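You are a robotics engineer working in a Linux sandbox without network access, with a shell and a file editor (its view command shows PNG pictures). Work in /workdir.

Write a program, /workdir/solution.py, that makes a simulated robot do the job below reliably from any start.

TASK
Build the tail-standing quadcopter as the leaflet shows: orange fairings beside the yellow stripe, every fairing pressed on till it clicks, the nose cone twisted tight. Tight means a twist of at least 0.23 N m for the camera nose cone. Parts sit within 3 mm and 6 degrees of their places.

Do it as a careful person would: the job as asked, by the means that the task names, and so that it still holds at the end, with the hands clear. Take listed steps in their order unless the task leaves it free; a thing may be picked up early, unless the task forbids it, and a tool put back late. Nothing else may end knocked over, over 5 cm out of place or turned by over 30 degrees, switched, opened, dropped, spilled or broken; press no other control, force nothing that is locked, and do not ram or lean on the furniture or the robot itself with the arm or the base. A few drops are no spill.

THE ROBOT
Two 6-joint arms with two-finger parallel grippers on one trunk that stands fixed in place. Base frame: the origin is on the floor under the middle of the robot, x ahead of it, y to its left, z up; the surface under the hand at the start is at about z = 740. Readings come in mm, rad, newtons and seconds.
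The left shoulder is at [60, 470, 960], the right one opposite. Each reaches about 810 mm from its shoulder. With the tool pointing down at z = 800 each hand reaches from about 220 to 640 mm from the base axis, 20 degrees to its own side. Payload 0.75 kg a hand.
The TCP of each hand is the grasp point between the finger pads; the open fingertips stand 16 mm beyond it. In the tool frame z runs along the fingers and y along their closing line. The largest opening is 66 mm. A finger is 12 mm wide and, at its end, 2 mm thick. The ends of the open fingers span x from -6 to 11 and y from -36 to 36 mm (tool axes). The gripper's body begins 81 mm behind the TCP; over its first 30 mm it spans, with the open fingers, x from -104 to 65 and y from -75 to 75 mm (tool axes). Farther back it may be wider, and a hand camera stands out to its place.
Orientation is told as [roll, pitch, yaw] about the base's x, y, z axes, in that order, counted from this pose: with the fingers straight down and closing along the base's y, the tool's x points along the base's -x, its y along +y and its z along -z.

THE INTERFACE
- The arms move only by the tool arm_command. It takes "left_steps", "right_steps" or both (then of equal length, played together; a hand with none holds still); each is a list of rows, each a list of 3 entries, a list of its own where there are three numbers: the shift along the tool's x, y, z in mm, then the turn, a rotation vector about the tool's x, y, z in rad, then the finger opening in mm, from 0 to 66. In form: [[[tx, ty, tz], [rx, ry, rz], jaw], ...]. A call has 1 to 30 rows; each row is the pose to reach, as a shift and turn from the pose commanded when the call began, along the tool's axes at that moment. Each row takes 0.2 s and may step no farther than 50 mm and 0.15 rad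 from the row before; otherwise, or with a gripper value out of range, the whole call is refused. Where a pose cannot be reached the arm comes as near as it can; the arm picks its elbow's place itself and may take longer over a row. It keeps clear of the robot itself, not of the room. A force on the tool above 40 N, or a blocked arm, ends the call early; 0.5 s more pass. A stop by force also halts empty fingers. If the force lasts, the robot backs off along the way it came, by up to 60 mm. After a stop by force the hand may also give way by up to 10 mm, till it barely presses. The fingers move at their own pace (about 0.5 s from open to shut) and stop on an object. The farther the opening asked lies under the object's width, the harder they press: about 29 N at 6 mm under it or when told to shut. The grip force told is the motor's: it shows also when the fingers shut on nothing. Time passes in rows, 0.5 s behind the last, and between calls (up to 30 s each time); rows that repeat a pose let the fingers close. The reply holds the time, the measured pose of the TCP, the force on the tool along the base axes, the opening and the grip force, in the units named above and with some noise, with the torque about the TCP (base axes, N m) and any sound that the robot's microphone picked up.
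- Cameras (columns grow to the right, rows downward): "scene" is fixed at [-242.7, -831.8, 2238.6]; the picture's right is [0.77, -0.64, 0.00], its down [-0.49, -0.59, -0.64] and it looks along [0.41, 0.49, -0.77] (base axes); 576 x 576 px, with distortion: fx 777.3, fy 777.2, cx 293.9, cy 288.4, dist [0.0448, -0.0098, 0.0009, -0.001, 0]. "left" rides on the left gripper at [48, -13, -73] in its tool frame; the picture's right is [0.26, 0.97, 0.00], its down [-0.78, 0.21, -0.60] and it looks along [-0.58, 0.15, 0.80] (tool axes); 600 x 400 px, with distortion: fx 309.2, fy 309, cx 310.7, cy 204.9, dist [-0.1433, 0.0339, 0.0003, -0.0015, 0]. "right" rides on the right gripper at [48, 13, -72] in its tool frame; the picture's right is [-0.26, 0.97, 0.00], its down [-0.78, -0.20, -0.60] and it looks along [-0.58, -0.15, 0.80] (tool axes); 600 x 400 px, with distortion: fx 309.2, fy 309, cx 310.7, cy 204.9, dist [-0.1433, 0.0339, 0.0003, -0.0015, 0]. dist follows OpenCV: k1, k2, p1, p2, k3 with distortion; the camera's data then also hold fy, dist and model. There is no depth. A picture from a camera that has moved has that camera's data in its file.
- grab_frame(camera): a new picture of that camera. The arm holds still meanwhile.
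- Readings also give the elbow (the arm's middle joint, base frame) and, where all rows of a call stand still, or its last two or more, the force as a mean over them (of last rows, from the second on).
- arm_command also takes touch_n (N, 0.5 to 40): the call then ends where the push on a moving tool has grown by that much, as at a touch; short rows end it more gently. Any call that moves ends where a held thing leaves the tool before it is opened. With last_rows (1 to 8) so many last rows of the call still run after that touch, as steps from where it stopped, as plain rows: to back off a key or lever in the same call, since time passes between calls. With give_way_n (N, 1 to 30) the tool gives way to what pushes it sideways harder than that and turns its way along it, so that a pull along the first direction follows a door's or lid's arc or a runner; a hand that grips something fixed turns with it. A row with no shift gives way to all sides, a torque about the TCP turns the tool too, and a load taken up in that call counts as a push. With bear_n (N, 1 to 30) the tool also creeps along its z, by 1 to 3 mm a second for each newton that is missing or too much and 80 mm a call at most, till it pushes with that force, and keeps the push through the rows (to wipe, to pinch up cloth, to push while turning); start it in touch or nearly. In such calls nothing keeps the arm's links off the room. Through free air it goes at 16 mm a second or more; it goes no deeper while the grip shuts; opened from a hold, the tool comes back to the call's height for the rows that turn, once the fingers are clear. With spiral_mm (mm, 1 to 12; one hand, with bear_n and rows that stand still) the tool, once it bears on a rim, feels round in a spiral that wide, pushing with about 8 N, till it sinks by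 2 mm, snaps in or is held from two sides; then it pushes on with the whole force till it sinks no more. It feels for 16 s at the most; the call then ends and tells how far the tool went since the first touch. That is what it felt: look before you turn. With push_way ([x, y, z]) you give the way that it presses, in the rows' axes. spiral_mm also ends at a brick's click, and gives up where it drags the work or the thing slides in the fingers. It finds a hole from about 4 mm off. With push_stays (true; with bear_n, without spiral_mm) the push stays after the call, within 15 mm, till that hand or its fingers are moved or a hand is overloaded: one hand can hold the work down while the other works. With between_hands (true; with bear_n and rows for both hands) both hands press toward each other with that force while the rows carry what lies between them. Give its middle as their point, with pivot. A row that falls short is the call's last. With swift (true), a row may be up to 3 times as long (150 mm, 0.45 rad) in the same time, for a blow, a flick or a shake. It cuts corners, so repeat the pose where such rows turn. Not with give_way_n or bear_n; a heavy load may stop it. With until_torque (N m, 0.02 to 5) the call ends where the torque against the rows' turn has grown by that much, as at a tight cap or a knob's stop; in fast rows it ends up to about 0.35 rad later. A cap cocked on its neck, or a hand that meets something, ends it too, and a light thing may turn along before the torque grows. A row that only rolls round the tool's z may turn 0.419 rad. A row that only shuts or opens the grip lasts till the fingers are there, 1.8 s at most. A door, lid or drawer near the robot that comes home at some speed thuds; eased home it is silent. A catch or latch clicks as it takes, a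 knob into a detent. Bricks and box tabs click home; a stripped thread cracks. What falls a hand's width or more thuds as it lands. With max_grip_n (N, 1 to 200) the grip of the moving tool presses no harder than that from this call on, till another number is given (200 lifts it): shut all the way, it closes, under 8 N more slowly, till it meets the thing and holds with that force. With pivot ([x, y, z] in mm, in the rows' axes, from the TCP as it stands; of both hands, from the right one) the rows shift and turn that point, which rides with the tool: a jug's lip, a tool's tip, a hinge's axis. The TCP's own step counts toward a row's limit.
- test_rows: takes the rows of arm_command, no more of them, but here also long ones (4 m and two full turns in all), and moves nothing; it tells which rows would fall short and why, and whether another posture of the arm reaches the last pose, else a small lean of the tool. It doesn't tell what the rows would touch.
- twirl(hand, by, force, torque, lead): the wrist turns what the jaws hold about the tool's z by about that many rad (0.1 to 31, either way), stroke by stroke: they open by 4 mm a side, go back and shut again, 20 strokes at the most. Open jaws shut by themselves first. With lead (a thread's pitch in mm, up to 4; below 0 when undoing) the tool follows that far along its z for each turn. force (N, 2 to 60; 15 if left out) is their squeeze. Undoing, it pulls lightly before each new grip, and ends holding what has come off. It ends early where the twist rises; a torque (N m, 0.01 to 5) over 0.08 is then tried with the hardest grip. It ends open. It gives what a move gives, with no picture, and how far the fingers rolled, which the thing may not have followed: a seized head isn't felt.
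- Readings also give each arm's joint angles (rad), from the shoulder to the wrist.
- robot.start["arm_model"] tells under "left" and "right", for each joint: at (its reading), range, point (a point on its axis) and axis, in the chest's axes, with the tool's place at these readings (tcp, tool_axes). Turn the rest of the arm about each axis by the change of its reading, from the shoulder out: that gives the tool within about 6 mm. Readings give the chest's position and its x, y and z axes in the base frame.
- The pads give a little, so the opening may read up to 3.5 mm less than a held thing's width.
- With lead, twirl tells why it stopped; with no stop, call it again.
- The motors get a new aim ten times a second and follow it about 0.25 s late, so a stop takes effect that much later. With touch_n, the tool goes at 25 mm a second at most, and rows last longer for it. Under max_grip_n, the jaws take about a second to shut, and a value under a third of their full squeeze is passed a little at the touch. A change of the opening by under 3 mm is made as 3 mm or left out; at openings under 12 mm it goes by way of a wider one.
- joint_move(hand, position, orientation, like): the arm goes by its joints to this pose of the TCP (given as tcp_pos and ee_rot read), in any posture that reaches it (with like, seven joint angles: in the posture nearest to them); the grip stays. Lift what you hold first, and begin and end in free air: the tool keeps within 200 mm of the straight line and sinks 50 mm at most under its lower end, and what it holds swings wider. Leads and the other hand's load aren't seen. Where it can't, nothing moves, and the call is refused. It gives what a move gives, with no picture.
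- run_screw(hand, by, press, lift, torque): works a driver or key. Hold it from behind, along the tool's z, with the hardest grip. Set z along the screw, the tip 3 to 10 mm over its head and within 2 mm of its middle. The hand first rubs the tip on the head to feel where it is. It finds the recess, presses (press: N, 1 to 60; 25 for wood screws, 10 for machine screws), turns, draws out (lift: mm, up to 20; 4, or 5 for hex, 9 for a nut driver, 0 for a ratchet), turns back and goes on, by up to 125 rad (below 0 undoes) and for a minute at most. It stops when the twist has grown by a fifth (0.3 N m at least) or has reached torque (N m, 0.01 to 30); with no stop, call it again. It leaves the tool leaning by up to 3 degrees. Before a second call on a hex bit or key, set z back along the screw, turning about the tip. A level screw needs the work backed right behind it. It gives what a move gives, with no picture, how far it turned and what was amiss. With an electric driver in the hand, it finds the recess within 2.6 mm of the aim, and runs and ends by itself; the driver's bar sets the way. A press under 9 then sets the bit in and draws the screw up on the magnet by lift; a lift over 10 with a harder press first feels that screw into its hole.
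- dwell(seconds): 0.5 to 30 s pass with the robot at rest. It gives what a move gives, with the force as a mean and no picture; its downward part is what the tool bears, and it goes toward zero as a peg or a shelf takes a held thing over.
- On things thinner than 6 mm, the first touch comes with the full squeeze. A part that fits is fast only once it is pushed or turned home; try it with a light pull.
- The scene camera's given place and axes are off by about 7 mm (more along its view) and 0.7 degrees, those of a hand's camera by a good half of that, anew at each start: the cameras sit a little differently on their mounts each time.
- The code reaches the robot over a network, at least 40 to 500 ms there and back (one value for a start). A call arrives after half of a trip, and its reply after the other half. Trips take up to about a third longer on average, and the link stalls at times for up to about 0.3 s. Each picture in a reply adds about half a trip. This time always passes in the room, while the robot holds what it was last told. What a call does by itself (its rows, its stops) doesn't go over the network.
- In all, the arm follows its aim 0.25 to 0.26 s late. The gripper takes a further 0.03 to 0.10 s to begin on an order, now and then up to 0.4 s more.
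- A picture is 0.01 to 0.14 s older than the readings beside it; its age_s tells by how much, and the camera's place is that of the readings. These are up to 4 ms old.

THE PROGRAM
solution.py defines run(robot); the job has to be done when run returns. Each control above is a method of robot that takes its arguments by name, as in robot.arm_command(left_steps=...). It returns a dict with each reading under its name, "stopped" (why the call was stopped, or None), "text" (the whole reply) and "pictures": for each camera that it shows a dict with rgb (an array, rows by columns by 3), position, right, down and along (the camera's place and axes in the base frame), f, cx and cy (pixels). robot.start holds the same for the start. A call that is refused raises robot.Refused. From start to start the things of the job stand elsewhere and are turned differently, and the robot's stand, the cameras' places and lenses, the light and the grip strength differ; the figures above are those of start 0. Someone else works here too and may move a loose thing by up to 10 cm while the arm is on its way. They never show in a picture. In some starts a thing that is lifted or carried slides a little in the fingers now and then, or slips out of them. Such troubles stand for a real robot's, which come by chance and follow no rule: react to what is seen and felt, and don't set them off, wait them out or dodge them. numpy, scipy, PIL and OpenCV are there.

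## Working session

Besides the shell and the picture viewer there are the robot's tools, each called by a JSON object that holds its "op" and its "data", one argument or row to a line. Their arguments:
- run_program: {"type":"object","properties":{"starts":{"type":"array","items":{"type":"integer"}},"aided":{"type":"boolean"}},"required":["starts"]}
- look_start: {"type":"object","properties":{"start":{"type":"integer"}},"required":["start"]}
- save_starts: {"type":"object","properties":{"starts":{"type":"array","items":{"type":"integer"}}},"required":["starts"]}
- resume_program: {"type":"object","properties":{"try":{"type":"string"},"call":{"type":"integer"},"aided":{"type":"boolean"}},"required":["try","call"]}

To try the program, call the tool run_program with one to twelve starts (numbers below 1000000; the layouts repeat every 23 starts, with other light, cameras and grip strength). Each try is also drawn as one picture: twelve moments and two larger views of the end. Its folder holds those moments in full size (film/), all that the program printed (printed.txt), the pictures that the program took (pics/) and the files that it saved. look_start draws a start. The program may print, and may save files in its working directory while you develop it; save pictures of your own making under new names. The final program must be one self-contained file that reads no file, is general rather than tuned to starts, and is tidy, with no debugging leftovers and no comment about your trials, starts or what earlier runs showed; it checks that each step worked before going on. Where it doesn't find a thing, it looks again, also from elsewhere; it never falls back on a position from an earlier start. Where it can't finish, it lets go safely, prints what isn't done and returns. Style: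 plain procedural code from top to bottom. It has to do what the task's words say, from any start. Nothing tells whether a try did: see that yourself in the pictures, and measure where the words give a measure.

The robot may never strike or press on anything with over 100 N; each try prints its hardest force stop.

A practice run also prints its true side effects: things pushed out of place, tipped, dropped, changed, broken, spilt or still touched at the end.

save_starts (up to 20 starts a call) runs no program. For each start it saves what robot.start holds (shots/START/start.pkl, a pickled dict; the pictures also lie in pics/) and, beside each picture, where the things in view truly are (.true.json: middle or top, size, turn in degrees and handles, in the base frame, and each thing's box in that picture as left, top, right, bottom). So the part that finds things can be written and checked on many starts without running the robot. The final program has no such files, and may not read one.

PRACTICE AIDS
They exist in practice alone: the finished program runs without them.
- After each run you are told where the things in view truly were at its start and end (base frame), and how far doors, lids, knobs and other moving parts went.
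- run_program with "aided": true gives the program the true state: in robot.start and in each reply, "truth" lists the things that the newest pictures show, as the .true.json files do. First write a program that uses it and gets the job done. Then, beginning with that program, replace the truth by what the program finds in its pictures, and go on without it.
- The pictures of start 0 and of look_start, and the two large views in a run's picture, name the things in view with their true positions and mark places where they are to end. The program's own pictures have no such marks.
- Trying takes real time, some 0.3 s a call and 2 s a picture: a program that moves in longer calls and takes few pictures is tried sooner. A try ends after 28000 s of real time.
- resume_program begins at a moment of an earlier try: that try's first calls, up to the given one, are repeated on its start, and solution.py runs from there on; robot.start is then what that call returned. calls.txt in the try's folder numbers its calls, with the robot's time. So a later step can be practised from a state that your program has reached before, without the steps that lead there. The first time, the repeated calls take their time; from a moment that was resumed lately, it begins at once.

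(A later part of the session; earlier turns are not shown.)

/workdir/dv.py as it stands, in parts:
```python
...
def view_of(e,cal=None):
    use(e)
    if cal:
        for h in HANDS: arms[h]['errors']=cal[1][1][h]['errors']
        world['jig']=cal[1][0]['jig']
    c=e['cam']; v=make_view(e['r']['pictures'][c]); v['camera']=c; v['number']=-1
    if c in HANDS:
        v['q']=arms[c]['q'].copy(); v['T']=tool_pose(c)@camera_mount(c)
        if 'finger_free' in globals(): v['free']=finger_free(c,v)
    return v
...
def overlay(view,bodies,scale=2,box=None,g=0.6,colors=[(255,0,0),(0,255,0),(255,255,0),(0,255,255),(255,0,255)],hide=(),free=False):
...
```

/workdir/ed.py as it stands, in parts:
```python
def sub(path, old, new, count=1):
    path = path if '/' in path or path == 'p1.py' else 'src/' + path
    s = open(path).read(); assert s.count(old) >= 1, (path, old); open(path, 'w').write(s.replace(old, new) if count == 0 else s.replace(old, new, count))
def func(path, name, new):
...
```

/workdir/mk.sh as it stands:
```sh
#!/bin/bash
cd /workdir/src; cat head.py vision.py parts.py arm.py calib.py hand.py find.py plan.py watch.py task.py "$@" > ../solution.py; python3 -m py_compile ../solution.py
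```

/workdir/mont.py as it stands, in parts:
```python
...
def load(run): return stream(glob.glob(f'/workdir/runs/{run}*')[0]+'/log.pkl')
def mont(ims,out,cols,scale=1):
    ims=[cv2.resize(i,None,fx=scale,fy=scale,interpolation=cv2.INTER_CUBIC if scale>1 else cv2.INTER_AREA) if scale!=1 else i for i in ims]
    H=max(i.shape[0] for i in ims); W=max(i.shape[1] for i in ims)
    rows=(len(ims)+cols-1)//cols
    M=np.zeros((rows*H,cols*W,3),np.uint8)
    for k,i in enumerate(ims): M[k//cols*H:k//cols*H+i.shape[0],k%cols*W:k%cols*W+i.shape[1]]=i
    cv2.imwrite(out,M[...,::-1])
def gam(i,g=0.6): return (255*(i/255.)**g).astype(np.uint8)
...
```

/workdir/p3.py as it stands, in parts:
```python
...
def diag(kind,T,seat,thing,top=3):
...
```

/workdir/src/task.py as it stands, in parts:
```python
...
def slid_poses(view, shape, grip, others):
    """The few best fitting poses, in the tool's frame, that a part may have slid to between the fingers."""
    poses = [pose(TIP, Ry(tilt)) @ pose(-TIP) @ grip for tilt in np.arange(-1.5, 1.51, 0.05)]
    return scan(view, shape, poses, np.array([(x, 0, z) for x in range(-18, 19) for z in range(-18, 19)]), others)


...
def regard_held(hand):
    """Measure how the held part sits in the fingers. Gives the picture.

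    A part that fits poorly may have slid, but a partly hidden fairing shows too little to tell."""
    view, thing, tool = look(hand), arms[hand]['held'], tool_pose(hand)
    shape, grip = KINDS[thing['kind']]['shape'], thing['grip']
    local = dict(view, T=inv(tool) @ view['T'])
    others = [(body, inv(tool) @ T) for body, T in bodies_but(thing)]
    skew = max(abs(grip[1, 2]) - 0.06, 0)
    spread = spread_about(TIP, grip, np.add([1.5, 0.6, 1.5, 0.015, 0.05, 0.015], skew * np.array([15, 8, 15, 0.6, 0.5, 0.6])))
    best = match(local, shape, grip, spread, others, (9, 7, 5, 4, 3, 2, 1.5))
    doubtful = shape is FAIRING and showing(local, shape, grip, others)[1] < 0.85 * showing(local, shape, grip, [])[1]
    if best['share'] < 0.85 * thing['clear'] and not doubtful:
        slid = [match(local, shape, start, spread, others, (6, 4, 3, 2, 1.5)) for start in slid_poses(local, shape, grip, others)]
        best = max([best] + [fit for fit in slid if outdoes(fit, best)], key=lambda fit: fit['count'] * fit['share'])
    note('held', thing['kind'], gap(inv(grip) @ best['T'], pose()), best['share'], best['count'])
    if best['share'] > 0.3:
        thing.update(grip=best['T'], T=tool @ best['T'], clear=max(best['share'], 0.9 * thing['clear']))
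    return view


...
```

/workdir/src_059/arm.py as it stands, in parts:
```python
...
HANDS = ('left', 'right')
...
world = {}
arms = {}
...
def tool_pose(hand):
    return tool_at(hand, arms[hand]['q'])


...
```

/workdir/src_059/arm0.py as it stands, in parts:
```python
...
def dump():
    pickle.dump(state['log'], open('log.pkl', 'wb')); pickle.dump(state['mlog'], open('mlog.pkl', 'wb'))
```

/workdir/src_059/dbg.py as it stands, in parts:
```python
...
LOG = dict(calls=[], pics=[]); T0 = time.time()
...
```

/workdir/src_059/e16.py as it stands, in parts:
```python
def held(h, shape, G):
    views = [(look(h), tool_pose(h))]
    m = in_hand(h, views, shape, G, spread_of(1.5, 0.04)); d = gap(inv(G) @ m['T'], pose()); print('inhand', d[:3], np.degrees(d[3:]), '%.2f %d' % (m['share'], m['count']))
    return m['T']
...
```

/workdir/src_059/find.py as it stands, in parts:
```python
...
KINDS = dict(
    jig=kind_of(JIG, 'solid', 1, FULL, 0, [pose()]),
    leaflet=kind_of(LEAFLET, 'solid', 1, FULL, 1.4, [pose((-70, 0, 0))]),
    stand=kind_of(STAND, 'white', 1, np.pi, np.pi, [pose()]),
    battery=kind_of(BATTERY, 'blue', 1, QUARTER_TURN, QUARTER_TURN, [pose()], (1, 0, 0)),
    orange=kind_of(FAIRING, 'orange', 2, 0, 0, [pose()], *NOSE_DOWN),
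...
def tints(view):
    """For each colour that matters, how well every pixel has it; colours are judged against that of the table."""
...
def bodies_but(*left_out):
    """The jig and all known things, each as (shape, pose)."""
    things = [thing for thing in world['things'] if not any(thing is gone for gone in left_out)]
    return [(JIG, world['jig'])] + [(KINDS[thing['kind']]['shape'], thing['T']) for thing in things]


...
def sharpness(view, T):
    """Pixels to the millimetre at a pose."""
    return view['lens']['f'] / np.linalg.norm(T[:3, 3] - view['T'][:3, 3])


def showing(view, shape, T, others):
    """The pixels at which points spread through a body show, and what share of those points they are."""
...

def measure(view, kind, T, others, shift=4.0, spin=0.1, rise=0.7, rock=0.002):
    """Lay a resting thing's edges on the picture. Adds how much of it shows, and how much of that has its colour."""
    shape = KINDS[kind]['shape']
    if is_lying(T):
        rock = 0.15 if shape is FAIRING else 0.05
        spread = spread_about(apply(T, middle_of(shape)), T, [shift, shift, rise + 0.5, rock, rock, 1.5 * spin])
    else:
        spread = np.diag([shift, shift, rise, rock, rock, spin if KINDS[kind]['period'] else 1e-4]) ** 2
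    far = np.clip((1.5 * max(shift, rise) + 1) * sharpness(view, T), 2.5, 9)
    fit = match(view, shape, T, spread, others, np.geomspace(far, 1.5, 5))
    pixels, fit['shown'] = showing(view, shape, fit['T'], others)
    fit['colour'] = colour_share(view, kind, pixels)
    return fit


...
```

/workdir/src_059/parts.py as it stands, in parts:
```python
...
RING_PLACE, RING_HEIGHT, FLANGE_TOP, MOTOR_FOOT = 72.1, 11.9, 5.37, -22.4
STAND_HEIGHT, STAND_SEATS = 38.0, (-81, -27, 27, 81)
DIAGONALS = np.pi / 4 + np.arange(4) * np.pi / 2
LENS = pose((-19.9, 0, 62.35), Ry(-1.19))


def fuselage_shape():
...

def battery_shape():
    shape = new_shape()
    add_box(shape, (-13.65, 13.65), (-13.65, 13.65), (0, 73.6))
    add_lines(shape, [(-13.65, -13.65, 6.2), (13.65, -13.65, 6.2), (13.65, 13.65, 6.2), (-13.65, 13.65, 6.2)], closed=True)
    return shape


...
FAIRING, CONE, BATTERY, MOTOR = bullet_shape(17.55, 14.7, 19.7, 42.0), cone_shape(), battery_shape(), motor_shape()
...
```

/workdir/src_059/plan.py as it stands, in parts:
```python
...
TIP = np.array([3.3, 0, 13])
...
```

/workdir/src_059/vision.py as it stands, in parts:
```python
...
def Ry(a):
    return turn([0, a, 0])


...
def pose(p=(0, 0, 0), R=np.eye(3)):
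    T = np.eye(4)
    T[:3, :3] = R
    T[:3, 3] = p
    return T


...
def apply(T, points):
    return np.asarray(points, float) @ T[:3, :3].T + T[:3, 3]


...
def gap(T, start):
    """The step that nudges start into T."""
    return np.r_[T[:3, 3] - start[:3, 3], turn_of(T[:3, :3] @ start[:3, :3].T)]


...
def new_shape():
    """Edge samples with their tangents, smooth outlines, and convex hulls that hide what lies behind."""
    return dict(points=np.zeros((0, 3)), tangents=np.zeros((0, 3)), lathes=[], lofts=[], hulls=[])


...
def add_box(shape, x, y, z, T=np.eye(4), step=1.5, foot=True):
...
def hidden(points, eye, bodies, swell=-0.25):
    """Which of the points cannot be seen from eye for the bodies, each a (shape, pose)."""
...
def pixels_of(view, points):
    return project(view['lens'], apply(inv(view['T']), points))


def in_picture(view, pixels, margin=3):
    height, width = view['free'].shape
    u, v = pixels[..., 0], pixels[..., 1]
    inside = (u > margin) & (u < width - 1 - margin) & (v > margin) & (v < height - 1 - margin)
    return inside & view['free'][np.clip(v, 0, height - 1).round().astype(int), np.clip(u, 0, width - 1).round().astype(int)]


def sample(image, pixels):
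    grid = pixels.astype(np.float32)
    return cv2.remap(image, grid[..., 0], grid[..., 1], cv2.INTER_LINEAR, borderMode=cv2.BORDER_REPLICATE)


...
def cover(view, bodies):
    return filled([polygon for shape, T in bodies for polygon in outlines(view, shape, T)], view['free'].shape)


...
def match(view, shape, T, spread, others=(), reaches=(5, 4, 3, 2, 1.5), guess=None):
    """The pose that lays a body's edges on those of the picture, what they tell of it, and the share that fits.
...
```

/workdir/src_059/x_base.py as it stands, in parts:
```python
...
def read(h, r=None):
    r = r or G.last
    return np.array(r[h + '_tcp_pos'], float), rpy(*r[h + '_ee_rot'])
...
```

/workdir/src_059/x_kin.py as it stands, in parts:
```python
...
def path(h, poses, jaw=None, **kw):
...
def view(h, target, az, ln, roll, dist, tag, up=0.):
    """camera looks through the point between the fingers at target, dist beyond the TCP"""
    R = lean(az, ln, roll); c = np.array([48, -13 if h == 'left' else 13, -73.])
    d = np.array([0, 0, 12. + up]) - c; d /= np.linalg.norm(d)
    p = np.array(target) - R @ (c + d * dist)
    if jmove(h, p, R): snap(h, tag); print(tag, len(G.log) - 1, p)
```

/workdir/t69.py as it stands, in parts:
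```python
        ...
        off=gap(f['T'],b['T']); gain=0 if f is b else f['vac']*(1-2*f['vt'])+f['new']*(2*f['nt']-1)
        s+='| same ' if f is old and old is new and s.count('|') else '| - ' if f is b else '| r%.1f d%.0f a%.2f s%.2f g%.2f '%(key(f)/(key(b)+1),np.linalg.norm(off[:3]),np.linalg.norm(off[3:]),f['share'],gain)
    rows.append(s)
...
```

View /workdir/v/a.png

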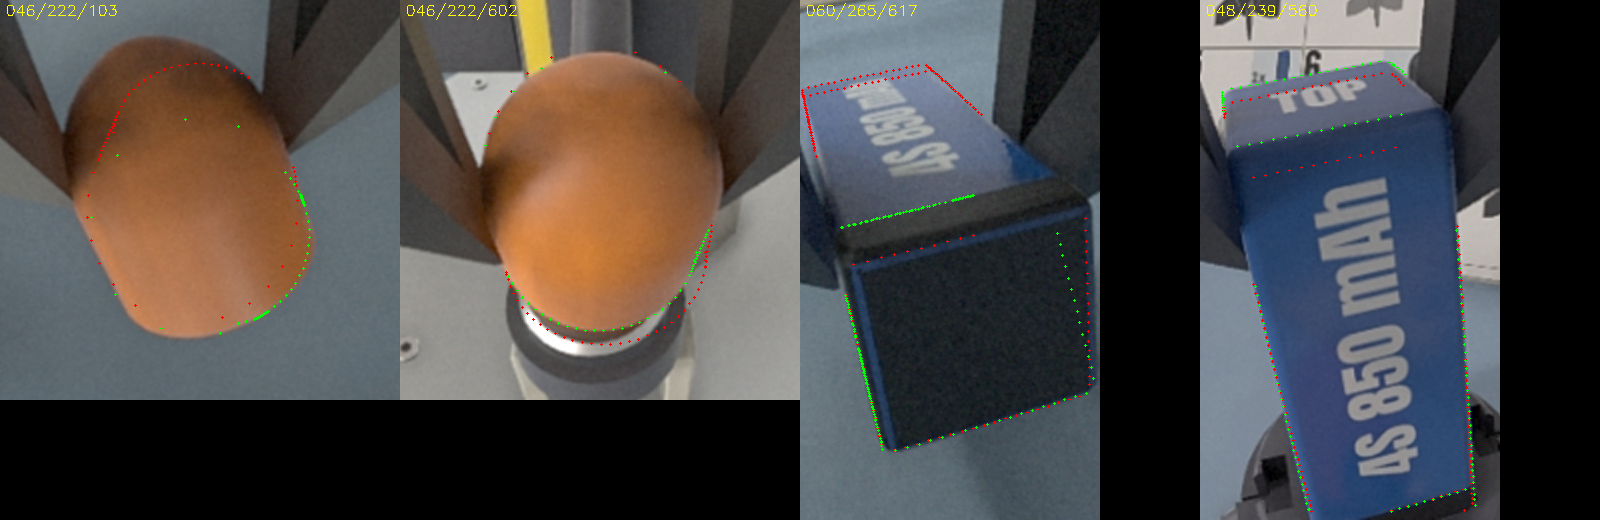

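```bash
cd /workdir && cat > t70.py <<'E'
from dv import *
ns=list(map(int,sys.argv[2:]))
ims=[]
for e in load(sys.argv[1]):
    if e['n'] in ns:
        i=gam(e['r']['pictures'][e['cam']]['rgb'],0.7)
        i=np.ascontiguousarray(i[::-1,::-1][100:400,150:450] if e['cam']!='scene' else i[150:450,150:450]); cv2.putText(i,str(e['n']),(5,15),0,0.5,(255,255,0),1); ims.append(i)
mont(ims,'v/a.png',4,1.0)
E
python3 t70.py 060_start265 603 606 608 627 638 662 673 718; sed -n 484,500p runs/060_start265/notes.txt | cut -c1-130
```

```text
592 gone battery [350.7 83.3 739.8] 0.98
593 CP 2 open 1136.70
593 travel 100 30.00
595 travel 100 30.00
597 travel 100 30.00
599 travel 100 25.12
601 travel 100 24.21
603 recheck cone [-0.6 -3.0 0.06 -0.00] 0.21 0.83 0.98 0.98
603 found left battery [352.6 115.7 754.3] [-0.03 -1.0 -0.01] 1.09 0.95
604 CP 2 open 1165.50
604 MOVE battery right (table,570,-240,0,z1.0) 0.56 56.00 [352.6 115.7 754.3]
604 travel 100 30.00
605 travel 165 30.00
608 recheck battery [-0.4 -2.5 -4.5 -0.01] 0.82 0.80 0.58 1.00
610 recheck battery [-0.3 -0.3 1.1 -0.00] 0.85 0.75 0.55 1.00
614 hover 3 [0.4 -0.18 0.08]
615 gripped battery right 26.70 32.90
```

View /workdir/v/a.png

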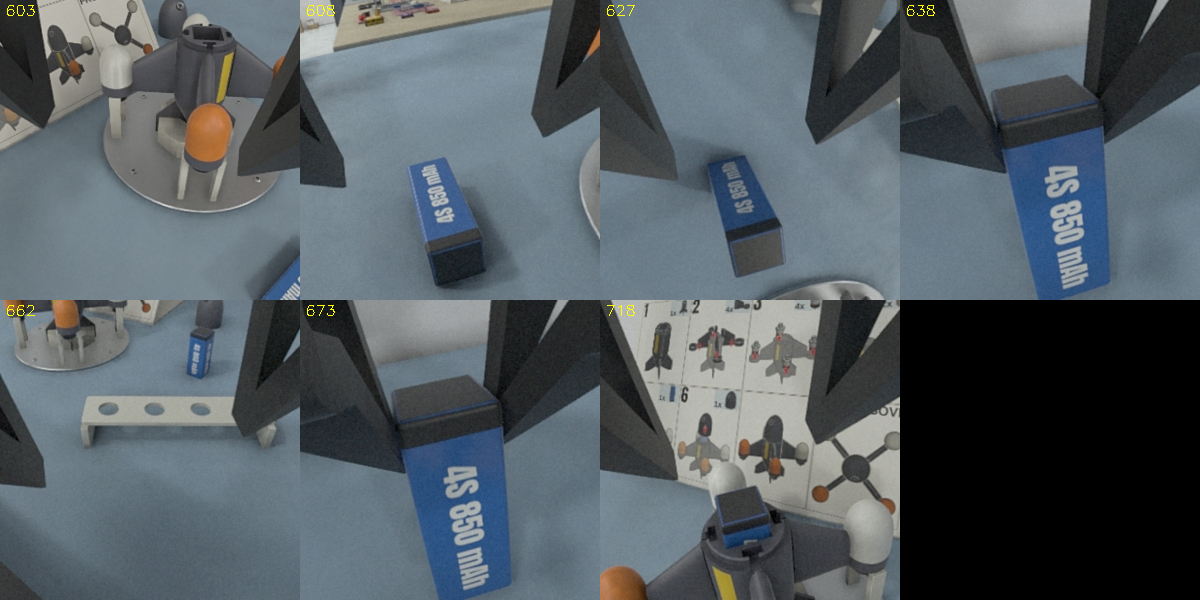

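```bash
cd /workdir && sed -n 232,270p src/find.py
```

```text
    fit['colour'] = colour_share(view, kind, pixels)
    return fit


def evidence(fit):
    """The edge samples that fit, less a part of those that don't."""
    return fit['count'] * (1.4 - 0.4 / max(fit['share'], 0.01))


def best_guess(view, kind, others):
    """The best fit of a thing of this kind on the table beside the other bodies, or None. Only close pictures show fallen things."""
    shape, close, found = KINDS[kind]['shape'], view['camera'] in HANDS and world['ready'], []
    for score, T in search(view, kind, [rest for rest in KINDS[kind]['rests'] if close or not is_lying(rest)], others):
        if not is_lying(T) or clarity(view, T, 1.0) > 0.5:
            fit = measure(view, kind, T, others, 10.0 if kind == 'leaflet' else 4.0)
            fit['worth'] = score + fit['share'] * min(1, 0.5 + fit['shown']) - 0.15 * (is_lying(T) and kind != 'motor')
            sound = fit['share'] > 0.45 and fit['colour'] > 0.55 and fit['worth'] > 0.85
            if sound and gaps(balls_in(shape, fit['T']), solids_of(others)).min() > -7:
                found.append(fit)
    best = max(found, key=lambda fit: fit['worth'], default=None)
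    if best and shape is FAIRING:
        rivals = [fit for fit in found if np.linalg.norm((fit['T'] - best['T'])[:3] @ [*middle_of(shape), 1]) < 25]
        return max(rivals, key=lambda fit: evidence(fit) + 40 * fit['worth'])
    return best


def discover(view, kind):
    """Add the thing of this kind that the picture shows best among those not yet known. Tells whether there is one."""
    fit = best_guess(view, kind, bodies_but())
    if fit:
        add_thing(kind, fit['T']).update(seen_in=view['number'], fit=fit, clarity=0.5 * clarity(view, fit['T'], fit['shown']))
        note('found', view['camera'], kind, fit['T'][:3, 3], fit['T'][:3, 2], fit['worth'], fit['share'])
    return fit is not None
```

```bash
cd /workdir && cat > t71.py <<'E'
from dv import *
def ends(view,T,others):
    ring=[(x,y) for a in (-9,-4.5,0,4.5,9) for b in (-13.9,13.9) for x,y in ((a,b),(b,a))]
    P=np.array([(x,y,z) for x,y in ring for z in (1.5,3,4.5)]+[(x,y,-0.25) for x in (-8,0,8) for y in (-8,0,8)])
    res=[]
    for E in (T,T@pose((0,0,73.6),np.diag([1.,-1,-1]))):
        pts=apply(E,P); px=pixels_of(view,pts); seen=in_picture(view,px)&~hidden(pts,view['T'][:3,3],[(BATTERY,T)]+others)
        px=px[seen].round().astype(int)
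        res+=[seen.sum()]+[tints(view)[k][px[:,1],px[:,0]].mean() if len(px) else np.nan for k in ('solid','dark','blue')]
    return res
out=[]
for d in sorted(sum([glob.glob('runs/%s_*'%r) for r in sys.argv[2:]],[])):
    if not os.path.exists(d+'/log.pkl'): continue
    run=d.split('/')[1]
    for e in load(run):
        if e['cam'] not in HANDS: continue
        w=e['after'][0]; b=[t for t in w['things'] if t['kind']=='battery']
        if not b: continue
        b=b[0]; held=e['after'][1][e['cam']]['held']
        if not (b['seen_in']==w['pictures'] or (held and held['kind']=='battery')): continue
        v=view_of(e); world['things']=w['things']
        out.append((run,e['n'],str(b['seat'] and b['seat'][0]),b['T'][2,2],sharpness(v,b['T']),*ends(v,b['T'],bodies_but(b))))
pickle.dump(out,open(sys.argv[1],'wb'))
E
export OMP_NUM_THREADS=1 OPENBLAS_NUM_THREADS=1; (python3 t71.py h6_0.pkl 043 046 & python3 t71.py h6_1.pkl 048 060; wait); python3 - <<'E'
import pickle,numpy as np
np.set_printoptions(suppress=True,linewidth=200)
o=pickle.load(open('/workdir/h6_0.pkl','rb'))+pickle.load(open('/workdir/h6_1.pkl','rb'))
bad=lambda x:x[0]=='060_start265' and x[1]>520
for seat in ('None','hand','bay'):
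    a=np.array([x[3:] for x in o if x[2]==seat and not bad(x)],float); print(seat,len(a))
    for name,c in (('foot',2),('top',6)):
        m=a[:,c]>=8
        for k,t in enumerate(('solid','dark','blue')):
            if m.any(): print('  ',name,t,m.sum(),np.percentile(a[m,c+1+k],[0,1,5,50,95,99,100]).round(2))
for x in o:
    if (bad(x) and x[1]>600 and x[2]!='hand') or (x[3]<0.7 and x[2]=='None'): print(x[:3],np.array(x[3:],float).round(2))
E
```

```text
None 387
   foot solid 370 [0.   0.   0.   0.1  0.49 0.7  0.95]
   foot dark 370 [0.   0.   0.   0.09 0.48 0.7  0.95]
   foot blue 370 [0.   0.   0.02 0.41 0.76 0.89 1.  ]
   top solid 350 [0.   0.   0.   0.03 0.2  0.33 0.54]
   top dark 350 [0.   0.   0.   0.   0.11 0.25 0.54]
   top blue 350 [0.12 0.36 0.41 0.77 0.99 1.   1.  ]
hand 194
   foot solid 115 [0.   0.   0.01 0.44 0.77 0.88 0.92]
   foot dark 115 [0.   0.   0.01 0.43 0.74 0.86 0.92]
   foot blue 115 [0.   0.   0.04 0.37 0.73 0.97 1.  ]
   top solid 194 [0.03 0.04 0.07 0.21 0.34 0.43 0.45]
   top dark 194 [0.   0.   0.   0.1  0.25 0.28 0.33]
   top blue 194 [0.19 0.37 0.5  0.57 0.76 0.87 0.9 ]
bay 38
   top solid 38 [0.02 0.02 0.02 0.08 0.18 0.19 0.19]
   top dark 38 [0.   0.   0.   0.02 0.08 0.08 0.08]
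   top blue 38 [0.5  0.52 0.58 0.69 0.8  0.83 0.84]
('060_start265', 603, 'None') [-0.01  1.12  0.     nan   nan   nan 27.    0.    0.    0.94]
('060_start265', 608, 'None') [-0.01  1.38 30.    0.    0.    0.98 44.    0.42  0.41  0.12]
('060_start265', 610, 'None') [-0.02  1.79 30.    0.    0.    0.72 44.    0.47  0.46  0.12]
('060_start265', 627, 'None') [ 1.    1.37 30.    0.    0.    0.98 44.    0.42  0.4   0.04]
('060_start265', 630, 'None') [ 1.    1.31 30.    0.    0.    1.   44.    0.47  0.47  0.01]
('060_start265', 632, 'None') [ 1.    1.74 30.    0.    0.    1.   44.    0.58  0.58  0.01]
('060_start265', 662, 'None') [ 1.    0.61 30.    0.    0.    0.93 39.    0.5   0.5   0.18]
('060_start265', 665, 'None') [ 1.    1.29 18.    0.    0.    1.   49.    0.42  0.42  0.07]
('060_start265', 667, 'None') [ 1.    1.75 29.    0.    0.    0.97 44.    0.57  0.57  0.  ]
('060_start265', 718, 'bay') [ 1.    1.26  0.     nan   nan   nan 44.    0.95  0.79  0.  ]
```

```bash
cd /workdir && python3 - <<'E'
s=open('t71.py').read()
a=s.index('def ends'); b=s.index('out=[]')
s=s[:a]+'''def ends(view,T,others):
    ring=[(x,y) for a in (-11,-9,-7,7,9,11) for b in (-13.9,13.9) for x,y in ((a,b),(b,a))]
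    res=[]
    for E in (T,T@pose((0,0,73.6),np.diag([1.,-1,-1]))):
        vals=[]
        for z in (2,4,6,8):
            pts=apply(E,np.array([(x,y,z+dz) for x,y in ring for dz in (-1,0,1)])); px=pixels_of(view,pts)
            seen=in_picture(view,px)&~hidden(pts,view['T'][:3,3],[(BATTERY,T)]+others)
            if seen.sum()>=9:
                c=sample(view['tone'],px[None,seen])[0]; vals.append((np.median(c[:,2]-c[:,0]),np.median(c[:,2])))
        res+=list(np.min(vals,0)) if len(vals)==4 else [np.nan,np.nan]
    return res
'''+s[b:]
open('t72.py','w').write(s)
E
export OMP_NUM_THREADS=1 OPENBLAS_NUM_THREADS=1; (python3 t72.py h6_0.pkl 043 046 & python3 t72.py h6_1.pkl 048 060; wait); cat > t73.py <<'E'
import pickle,numpy as np
np.set_printoptions(suppress=True,linewidth=200)
o=pickle.load(open('/workdir/h6_0.pkl','rb'))+pickle.load(open('/workdir/h6_1.pkl','rb'))
bad=lambda x:x[0]=='060_start265' and x[1]>520
for lo,hi in ((0,0.8),(0.8,1.2),(1.2,9)):
    a=np.array([x[3:] for x in o if x[2]=='None' and not bad(x) and lo<x[4]<=hi],float); m=~np.isnan(a).any(1); print(lo,len(a),m.sum()); a=a[m]
    for name,v in (('foot chroma',a[:,2]),('top chroma',a[:,4]),('ratio',(a[:,2]+10)/(a[:,4]+10)),('B ratio',a[:,3]/a[:,5])): print('  ',name,np.percentile(v,[0,1,5,50,90,95,99,100]).round(2))
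for x in o:
    if (bad(x) and x[1]>600 and x[2]!='hand') or (x[2]=='None' and x[4]>0.8 and (x[5]+10)/(x[7]+10)>0.8): print(x[:3],np.array(x[3:],float).round(2))
E
python3 t73.py
```

```text
0 104 97
   foot chroma [ 7.28  8.38  9.84 16.16 22.79 24.67 29.27 31.51]
   top chroma [29.57 32.59 35.15 51.23 69.39 73.66 86.98 92.93]
   ratio [0.25 0.25 0.29 0.44 0.56 0.6  0.64 0.65]
   B ratio [0.21 0.22 0.26 0.44 0.54 0.57 0.62 0.68]
0.8 105 96
   foot chroma [ 3.86  5.23  7.03 12.51 19.47 21.66 25.95 27.41]
   top chroma [ 28.57  29.95  31.25  55.75  77.89  85.9   89.03 112.77]
   ratio [0.16 0.19 0.24 0.35 0.47 0.51 0.6  0.63]
   B ratio [0.2  0.21 0.23 0.37 0.48 0.5  0.54 0.61]
1.2 178 151
   foot chroma [ 3.38  5.    7.19 14.3  25.88 35.12 43.17 48.75]
   top chroma [14.19 20.21 30.74 51.76 68.67 77.39 84.35 91.9 ]
   ratio [0.19 0.2  0.24 0.4  0.6  0.81 1.02 1.04]
   B ratio [0.15 0.17 0.24 0.44 0.73 0.8  0.95 1.13]
('043_start196', 54, 'None') [ 1.    1.36 44.74 92.53 58.28 95.83]
('043_start203', 545, 'None') [  1.     1.9   37.08  77.67  35.86 105.97]
('046_start226', 582, 'None') [ 1.    1.95 35.27 84.53 35.52 89.78]
('048_start234', 519, 'None') [ 1.    1.79 40.11 74.08 44.13 82.34]
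('048_start236', 61, 'None') [ 1.    1.85 25.88 62.2  30.56 82.  ]
('048_start237', 514, 'None') [  1.     1.76  48.75  98.37  52.93 120.32]
('048_start238', 520, 'None') [  1.     1.81  41.6   94.88  39.71 106.75]
('048_start239', 544, 'None') [ 1.    1.81 40.34 82.02 39.24 72.4 ]
('060_start265', 603, 'None') [ -0.01   1.12    nan    nan  57.61 102.22]
('060_start265', 608, 'None') [ -0.01   1.38  57.08 114.26   6.45  36.53]
('060_start265', 610, 'None') [ -0.02   1.79  51.38 112.37   7.36  32.82]
('060_start265', 627, 'None') [ 1.    1.37 31.18 49.92 13.82 38.41]
('060_start265', 630, 'None') [ 1.    1.31 43.98 74.95 15.12 46.57]
('060_start265', 632, 'None') [ 1.    1.74 44.91 75.07 10.57 46.12]
('060_start265', 662, 'None') [ 1.    0.61 35.15 66.08 15.29 42.89]
('060_start265', 665, 'None') [ 1.    1.29 39.44 66.33 14.36 49.69]
('060_start265', 667, 'None') [ 1.    1.75 47.18 82.57 10.08 44.94]
('060_start265', 718, 'bay') [ 1.    1.26   nan   nan  5.78 28.31]
('060_start270', 606, 'None') [ 1.    1.27 34.6  75.59 45.17 85.06]
```

```bash
cd /workdir && python3 - <<'E'
from ed import *
sub('parts.py', """STAND_HEIGHT, STAND_SEATS = 38.0, (-81, -27, 27, 81)
""", """STAND_HEIGHT, STAND_SEATS, BATTERY_HEIGHT = 38.0, (-81, -27, 27, 81), 73.6
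""")
sub('parts.py', """LENS = pose((-19.9, 0, 62.35), Ry(-1.19))
""", """LENS = pose((-19.9, 0, 62.35), Ry(-1.19))
END_OVER_END = pose((0, 0, BATTERY_HEIGHT), np.diag([1.0, -1.0, -1.0]))
""")
sub('parts.py', """def battery_shape():
    shape = new_shape()
    add_box(shape, (-13.65, 13.65), (-13.65, 13.65), (0, 73.6))""", '''def battery_shape():
    """The origin is under its foot, which has a black band."""
    shape = new_shape()
    add_box(shape, (-13.65, 13.65), (-13.65, 13.65), (0, BATTERY_HEIGHT))''')
sub('find.py', "[pose()], (1, 0, 0)),", "[pose()], (1, 0, 0), (0, 0, -1)),")
sub('find.py', '''def measure(view, kind, T, others,''', '''def foot_blueness(view, T, others):
    """How blue the least blue belt near the foot of a battery at T is, or nan where that end can't be seen."""
    belt = [(*corner[::order], z) for corner in itertools.product((-11, -9, -7, 7, 9, 11), (-13.9, 13.9))
            for order in (1, -1) for z in (-1, 0, 1)]
    values = []
    for height in (2, 4, 6, 8):
        points = apply(T @ pose((0, 0, height)), belt)
        pixels = pixels_of(view, points)
        seen = in_picture(view, pixels) & ~hidden(points, view['T'][:3, 3], [(BATTERY, T)] + list(others))
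        if seen.sum() < 9:
            return np.nan
        red, _, blue = sample(view['tone'], pixels[None, seen])[0].T
        values.append(np.median(blue - red))
    return max(min(values), 0) + 10


def right_way_round(view, T, others):
    """The battery's outline is the same end over end, so its pose is reversed if the black band shows at the other end."""
    reverse = T @ END_OVER_END
    return reverse if sharpness(view, T) > 0.5 and foot_blueness(view, T, others) > 1.4 * foot_blueness(view, reverse, others) else T


def measure(view, kind, T, others,''')
sub('find.py', """    pixels, fit['shown'] = showing(view, shape, fit['T'], others)
""", """    if kind == 'battery':
        fit['T'] = right_way_round(view, fit['T'], others)
    pixels, fit['shown'] = showing(view, shape, fit['T'], others)
""")
func('task.py', 'outdoes', '''def merit(fit):
    return fit['count'] * fit['share']


def colour_gain(view, kind, T, rival):
    """By what share of its outline a part at T covers its own colour better than at a rival pose."""
    worth = 2 * tints(view)[KINDS[kind]['tint']] - 1
    new, old = (cover(view, [(KINDS[kind]['shape'], place)]).astype(bool) & view['free'] for place in (T, rival))
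    return (worth[new].sum() - worth[old].sum()) / max(old.sum(), 1)


def outdoes(view, kind, tool, fit, rival):
    """Whether a fit in the tool's frame is to be believed before its rival.

    One that lies far off must fit the edges much better and the colour no worse, or the colour much better.
    The battery's lettering makes for false edges."""
    shift, angle = np.linalg.norm(gap(fit['T'], rival['T']).reshape(2, 3), axis=1)
    if shift < 2.5 and angle < 0.06:
        return fit['count'] > 1.2 * rival['count'] + 10
    ratio = merit(fit) / (merit(rival) + 1)
    if fit['share'] < 0.42 or ratio < 1.15:
        return False
    gain = colour_gain(view, kind, tool @ fit['T'], tool @ rival['T'])
    return gain > -0.06 if ratio > (2.2 if kind == 'battery' else 1.6) else gain > 0.2 and angle < 0.15
''')
sub('task.py', """    if best['share'] < 0.85 * thing['clear'] and not doubtful:
        slid = [match(local, shape, start, spread, others, (6, 4, 3, 2, 1.5)) for start in slid_poses(local, shape, grip, others)]
        best = max([best] + [fit for fit in slid if outdoes(fit, best)], key=lambda fit: fit['count'] * fit['share'])
""", """    starts = [] if doubtful else [pose(-depth * tool[2, :3] * [1, 0, 1]) @ grip for depth in range(3, 28, 3)]
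    if starts and best['share'] < 0.9 * thing['clear']:
        starts += slid_poses(local, shape, grip, others)
    slid = [match(local, shape, start, spread, others, (6, 4, 3, 2, 1.5)) for start in starts]
    best = max([best] + [fit for fit in slid if outdoes(view, thing['kind'], tool, fit, best)], key=merit)
""")
sub('task.py', """    A part that fits poorly may have slid, but a partly hidden fairing shows too little to tell.""", """    It may have sunk or, if it fits poorly, have slid in any way, but a partly hidden fairing shows too little to tell.""")
E
sed -n 1,62p src/task.py | tail -28
cat > t74.py <<'E'
from dv import *
import time
t0=time.time(); N=0
for d in sorted(sum([glob.glob('runs/%s_*'%r) for r in sys.argv[1:]],[])):
    if not os.path.exists(d+'/log.pkl'): continue
    run=d.split('/')[1]
    ns={int(l.split()[0]):l for l in open(d+'/notes.txt') if ' held ' in l and 'held up' not in l and '!!' not in l}
    for e in load(run):
        if e['n'] not in ns or e['cam'] not in HANDS: continue
        h=e['cam']; v=view_of(e); th=arms[h]['held']; th2=e['after'][1][h]['held']
        if not th or not th2: continue
        look=lambda hand: v
        g0=th['grip']; LOG.pop('notes',None); regard_held(h); N+=1
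        off=gap(th['grip'],th2['grip'])
        if np.linalg.norm(off[:3])>2.5 or np.linalg.norm(off[3:])>0.06:
            print(th['kind'][:3],run.replace('_start','/')+'/%d'%e['n'],'d%.0f a%.2f'%(np.linalg.norm(off[:3]),np.linalg.norm(off[3:])),'old',*ns[e['n']].split()[-2:],'new %.2f %.0f'%LOG['notes'][-1][1][-2:],flush=True)
print(N,time.time()-t0)
E
export OMP_NUM_THREADS=1 OPENBLAS_NUM_THREADS=1; (timeout 570 python3 t74.py 043 046 > o1.txt & timeout 570 python3 t74.py 048 060 > o2.txt; wait); sort o1.txt o2.txt
```

```text
    ratio = merit(fit) / (merit(rival) + 1)
    if fit['share'] < 0.42 or ratio < 1.15:
        return False
    gain = colour_gain(view, kind, tool @ fit['T'], tool @ rival['T'])
    return gain > -0.06 if ratio > (2.2 if kind == 'battery' else 1.6) else gain > 0.2 and angle < 0.15


def regard_held(hand):
    """Measure how the held part sits in the fingers. Gives the picture.

    It may have sunk or, if it fits poorly, have slid in any way, but a partly hidden fairing shows too little to tell."""
    view, thing, tool = look(hand), arms[hand]['held'], tool_pose(hand)
    shape, grip = KINDS[thing['kind']]['shape'], thing['grip']
    local = dict(view, T=inv(tool) @ view['T'])
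    others = [(body, inv(tool) @ T) for body, T in bodies_but(thing)]
    skew = max(abs(grip[1, 2]) - 0.06, 0)
    spread = spread_about(TIP, grip, np.add([1.5, 0.6, 1.5, 0.015, 0.05, 0.015], skew * np.array([15, 8, 15, 0.6, 0.5, 0.6])))
    best = match(local, shape, grip, spread, others, (9, 7, 5, 4, 3, 2, 1.5))
    doubtful = shape is FAIRING and showing(local, shape, grip, others)[1] < 0.85 * showing(local, shape, grip, [])[1]
    starts = [] if doubtful else [pose(-depth * tool[2, :3] * [1, 0, 1]) @ grip for depth in range(3, 28, 3)]
    if starts and best['share'] < 0.9 * thing['clear']:
        starts += slid_poses(local, shape, grip, others)
    slid = [match(local, shape, start, spread, others, (6, 4, 3, 2, 1.5)) for start in starts]
    best = max([best] + [fit for fit in slid if outdoes(view, thing['kind'], tool, fit, best)], key=merit)
    note('held', thing['kind'], gap(inv(grip) @ best['T'], pose()), best['share'], best['count'])
    if best['share'] > 0.3:
        thing.update(grip=best['T'], T=tool @ best['T'], clear=max(best['share'], 0.9 * thing['clear']))
    return view
Traceback (most recent call last):
  File "/workdir/t74.py", line 13, in <module>
    g0=th['grip']; LOG.pop('notes',None); regard_held(h); N+=1
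                                          ~~~~~~~~~~~^^^
  File "task.py", line 46, in regard_held
    x0,x1,y0,y1=X.min(),X.max(),Y.min(),Y.max(); f=lambda x,y:(int(30+(x-x0)/(x1-x0+1e-9)*(W-40)),int(H-20-(y-y0)/(y1-y0+1e-9)*(H-40)))
                    ^^^^^^^^^^
  File "calib.py", line 7, in look
    m=(np.percentile(ims,85,axis=0)<62).astype(np.uint8)
                 ^^^^^^^^^^^^^^
KeyError: 'robot'
Traceback (most recent call last):
  File "/workdir/t74.py", line 13, in <module>
    g0=th['grip']; LOG.pop('notes',None); regard_held(h); N+=1
                                          ~~~~~~~~~~~^^^
  File "task.py", line 46, in regard_held
    x0,x1,y0,y1=X.min(),X.max(),Y.min(),Y.max(); f=lambda x,y:(int(30+(x-x0)/(x1-x0+1e-9)*(W-40)),int(H-20-(y-y0)/(y1-y0+1e-9)*(H-40)))
                    ^^^^^^^^^^
  File "calib.py", line 7, in look
    m=(np.percentile(ims,85,axis=0)<62).astype(np.uint8)
                 ^^^^^^^^^^^^^^
KeyError: 'robot'
```

```bash
cd /workdir && sed -i 's/look=lambda hand: v/regard_held.__globals__["look"]=lambda hand: v/' t74.py; export OMP_NUM_THREADS=1 OPENBLAS_NUM_THREADS=1; (timeout 570 python3 t74.py 043 046 > o1.txt & timeout 570 python3 t74.py 048 060 > o2.txt; wait); sort o1.txt o2.txt
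```

```text
1159 364.114506483078
1238 397.64974427223206
bat 048/239/560 d4 a0.07 old 0.55 68.69 new 0.88 113
bat 060/265/521 d22 a0.01 old 0.70 142.51 new 0.86 151
bat 060/265/523 d22 a0.02 old 0.63 135.77 new 0.83 139
bat 060/265/528 d24 a0.12 old 0.50 110.24 new 0.78 117
bat 060/265/534 d31 a0.03 old 0.63 127.33 new 0.80 116
mot 046/224/335 d4 a0.09 old 0.41 50.20 new 0.65 64
mot 046/224/337 d3 a0.05 old 0.43 39.34 new 0.70 67
mot 046/224/339 d4 a0.01 old 0.46 40.99 new 0.72 69
mot 048/232/272 d1 a0.07 old 0.45 57.54 new 0.58 77
ora 046/222/101 d26 a1.53 old 0.54 29.20 new 0.92 53
ora 046/222/103 d11 a0.31 old 0.42 27.06 new 0.42 29
whi 046/219/352 d20 a0.97 old 0.76 38.18 new 0.33 17
win 043/198/213 d3 a0.02 old 0.37 67.24 new 0.59 103
win 048/235/79 d4 a0.03 old 0.50 111.97 new 0.65 147
win 048/238/112 d5 a0.03 old 0.46 65.25 new 0.59 105
win 048/240/173 d5 a0.00 old 0.52 126.98 new 0.72 181
win 060/270/266 d5 a0.04 old 0.55 111.88 new 0.74 160
```

```bash
cd /workdir && cat > t75.py <<'E'
from dv import *
ims=[]
for key in sys.argv[1:]:
    r,st,n=key.split('/'); e=next(e for e in load(f'{r}_start{st}') if e['n']==int(n))
    h=e['cam']; v=view_of(e); th=arms[h]['held']; th2=e['after'][1][h]['held']; shape=KINDS[th['kind']]['shape']
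    regard_held.__globals__["look"]=lambda hand: v
    g=th['grip']; regard_held(h); print(LOG['notes'][-1], showing(v,shape,tool_pose(h)@g,bodies_but(th))[1], showing(v,shape,tool_pose(h)@g,[])[1],g[1,2])
    for G in (th2['grip'],th['grip']):
        ims.append(overlay(v,[(shape,tool_pose(h)@G)],2,(apply(tool_pose(h),TIP),200,180)))
mont(ims,'v/a.png',4,1.0)
E
python3 t75.py 046/222/101; export OMP_NUM_THREADS=1 OPENBLAS_NUM_THREADS=1; (python3 t74.py 056 057 058 052 047 & python3 t74.py 039 ; wait)
```

```text
(0, ('held', 'orange', array([ 1.84,  5.98, -0.33,  0.21, -0.05,  0.  ]), np.float64(0.9199450747798634), np.float64(53.35681433723208))) 0.15 0.97 0.3844066370679014
ora 052/245/103 d8 a0.10 old 0.38 21.05 new 0.53 28
ora 052/245/106 d8 a0.19 old 0.28 20.09 new 0.93 69
ora 052/268/101 d4 a0.00 old 0.39 22.24 new 0.53 29
ora 052/291/103 d5 a0.16 old 0.29 13.32 new 0.81 38
ora 052/291/106 d5 a0.15 old 0.27 18.99 new 0.93 68
24 4.281585693359375
mot 039/85/544 d2 a0.07 old 0.40 52.22 new 0.62 71
292 89.82163333892822
```

View /workdir/v/a.png

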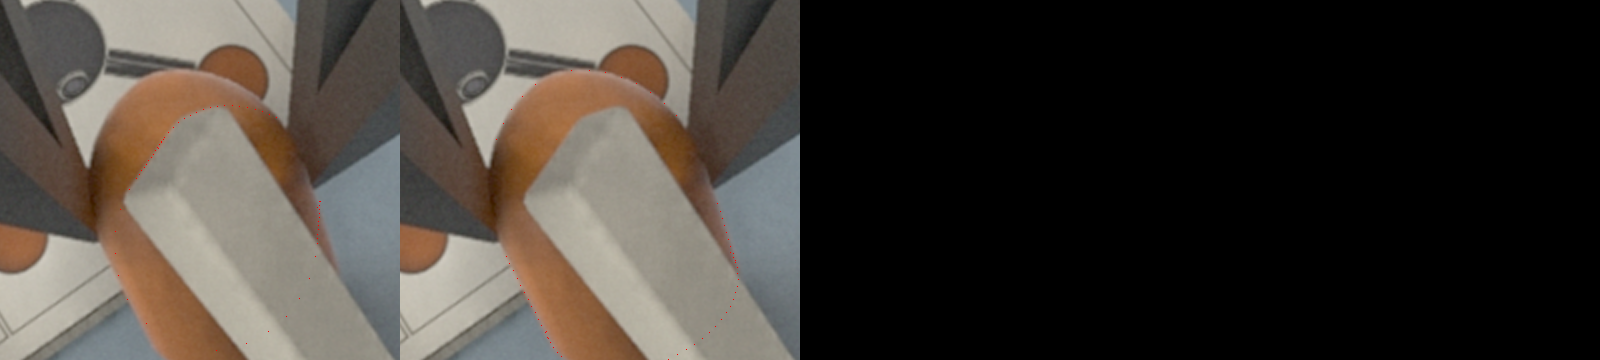

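```bash
cd /workdir; ls; ls runs | tail -20; cat mk.sh; cat dbg.py | head -120
```

```text
__pycache__
c1.py
calib.py
conef.pkl
cones.pkl
cr.py
crop.py
dev.py
dv.py
ed.py
edit1.py
edit10.py
edit11.py
edit12.py
edit13.py
edit14.py
edit15.py
edit16.py
edit17.py
edit18.py
edit19.py
edit2.py
edit20.py
edit3.py
edit4.py
edit5.py
edit6.py
edit7.py
edit8.py
edit9.py
fin.py
final_049.py
final_059.py
fitdims.py
g1.py
g2.py
g3.py
g4.py
h1.pkl
h1.py
h2.pkl
h3_0.pkl
h3_1.pkl
h4_0.pkl
h4_1.pkl
h5_0.pkl
h5_1.pkl
h6_0.pkl
h6_1.pkl
jig.pkl
jig2.pkl
jl.py
jq.py
k1.pkl
k1.py
k1.txt
k2.py
k3.py
k4.py
k5.pkl
k5.py
k6.py
lint.py
m1.py
m2.py
m3.py
m4.py
m5.py
m6.py
m7.py
masks0.pkl
mc0.pkl
mc0.txt
mc1.pkl
mc1.txt
mem.py
memlog.txt
mk.sh
mont.py
nt.sh
o1.txt
o2.txt
ov.py
p1.py
p1a.txt
p1all.txt
p1b.txt
p2.py
p3.py
p4.py
p5.py
p6.py
p7.py
pics
pm.py
q1.py
q10.py
q11.py
q12.py
q13.py
q14.py
q15.py
q16.py
q17.py
q18.py
q19.py
q2.py
q20.py
q21.py
q22.py
q23.py
q24.py
q25.py
q26.py
q27.py
q28.py
q29.py
q3.py
q30.py
q31.py
q32.py
q4.py
q5.py
q6.py
q7.py
q8.py
q9.py
r1.py
r2.py
r3.py
r4.py
r5.pkl
r5.py
runs
s1.py
s2.py
s3.py
s4.py
s5.py
shots
sl.py
solution.py
src
src_025
src_026
src_034
src_036
src_043
src_045
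src_048
src_059
start0
t1.py
t2.py
t3.py
t30.py
t31.py
t4.py
t40.py
t41.py
t42.py
t43.py
t44.py
t45.py
t46.py
t47.py
t48.py
t49.py
t5.py
t50.py
t51.py
t52.py
t53.py
t54.py
t55.py
t56.py
t57.py
t58.py
t6.py
t60.py
t61.py
t62.py
t63.py
t64.py
t65.py
t66.py
t67.py
t68.py
t69.py
t7.py
t70.py
t71.py
t72.py
t73.py
t74.py
t75.py
t7b.py
t_ed.py
tr.py
v
v1.py
v2.py
v3.py
v4.py
v5.py
w1.py
w2.py
059_start252
059_start253
059_start254
059_start255
059_start256
059_start257
059_start258
059_start259
059_start260
059_start314
060_start261
060_start262
060_start263
060_start264
060_start265
060_start266
060_start267
060_start269
060_start270
060_start271
#!/bin/bash
cd /workdir/src; cat head.py vision.py parts.py arm.py calib.py hand.py find.py plan.py watch.py task.py "$@" > ../solution.py; python3 -m py_compile ../solution.pycat: dbg.py: No such file or directory
```

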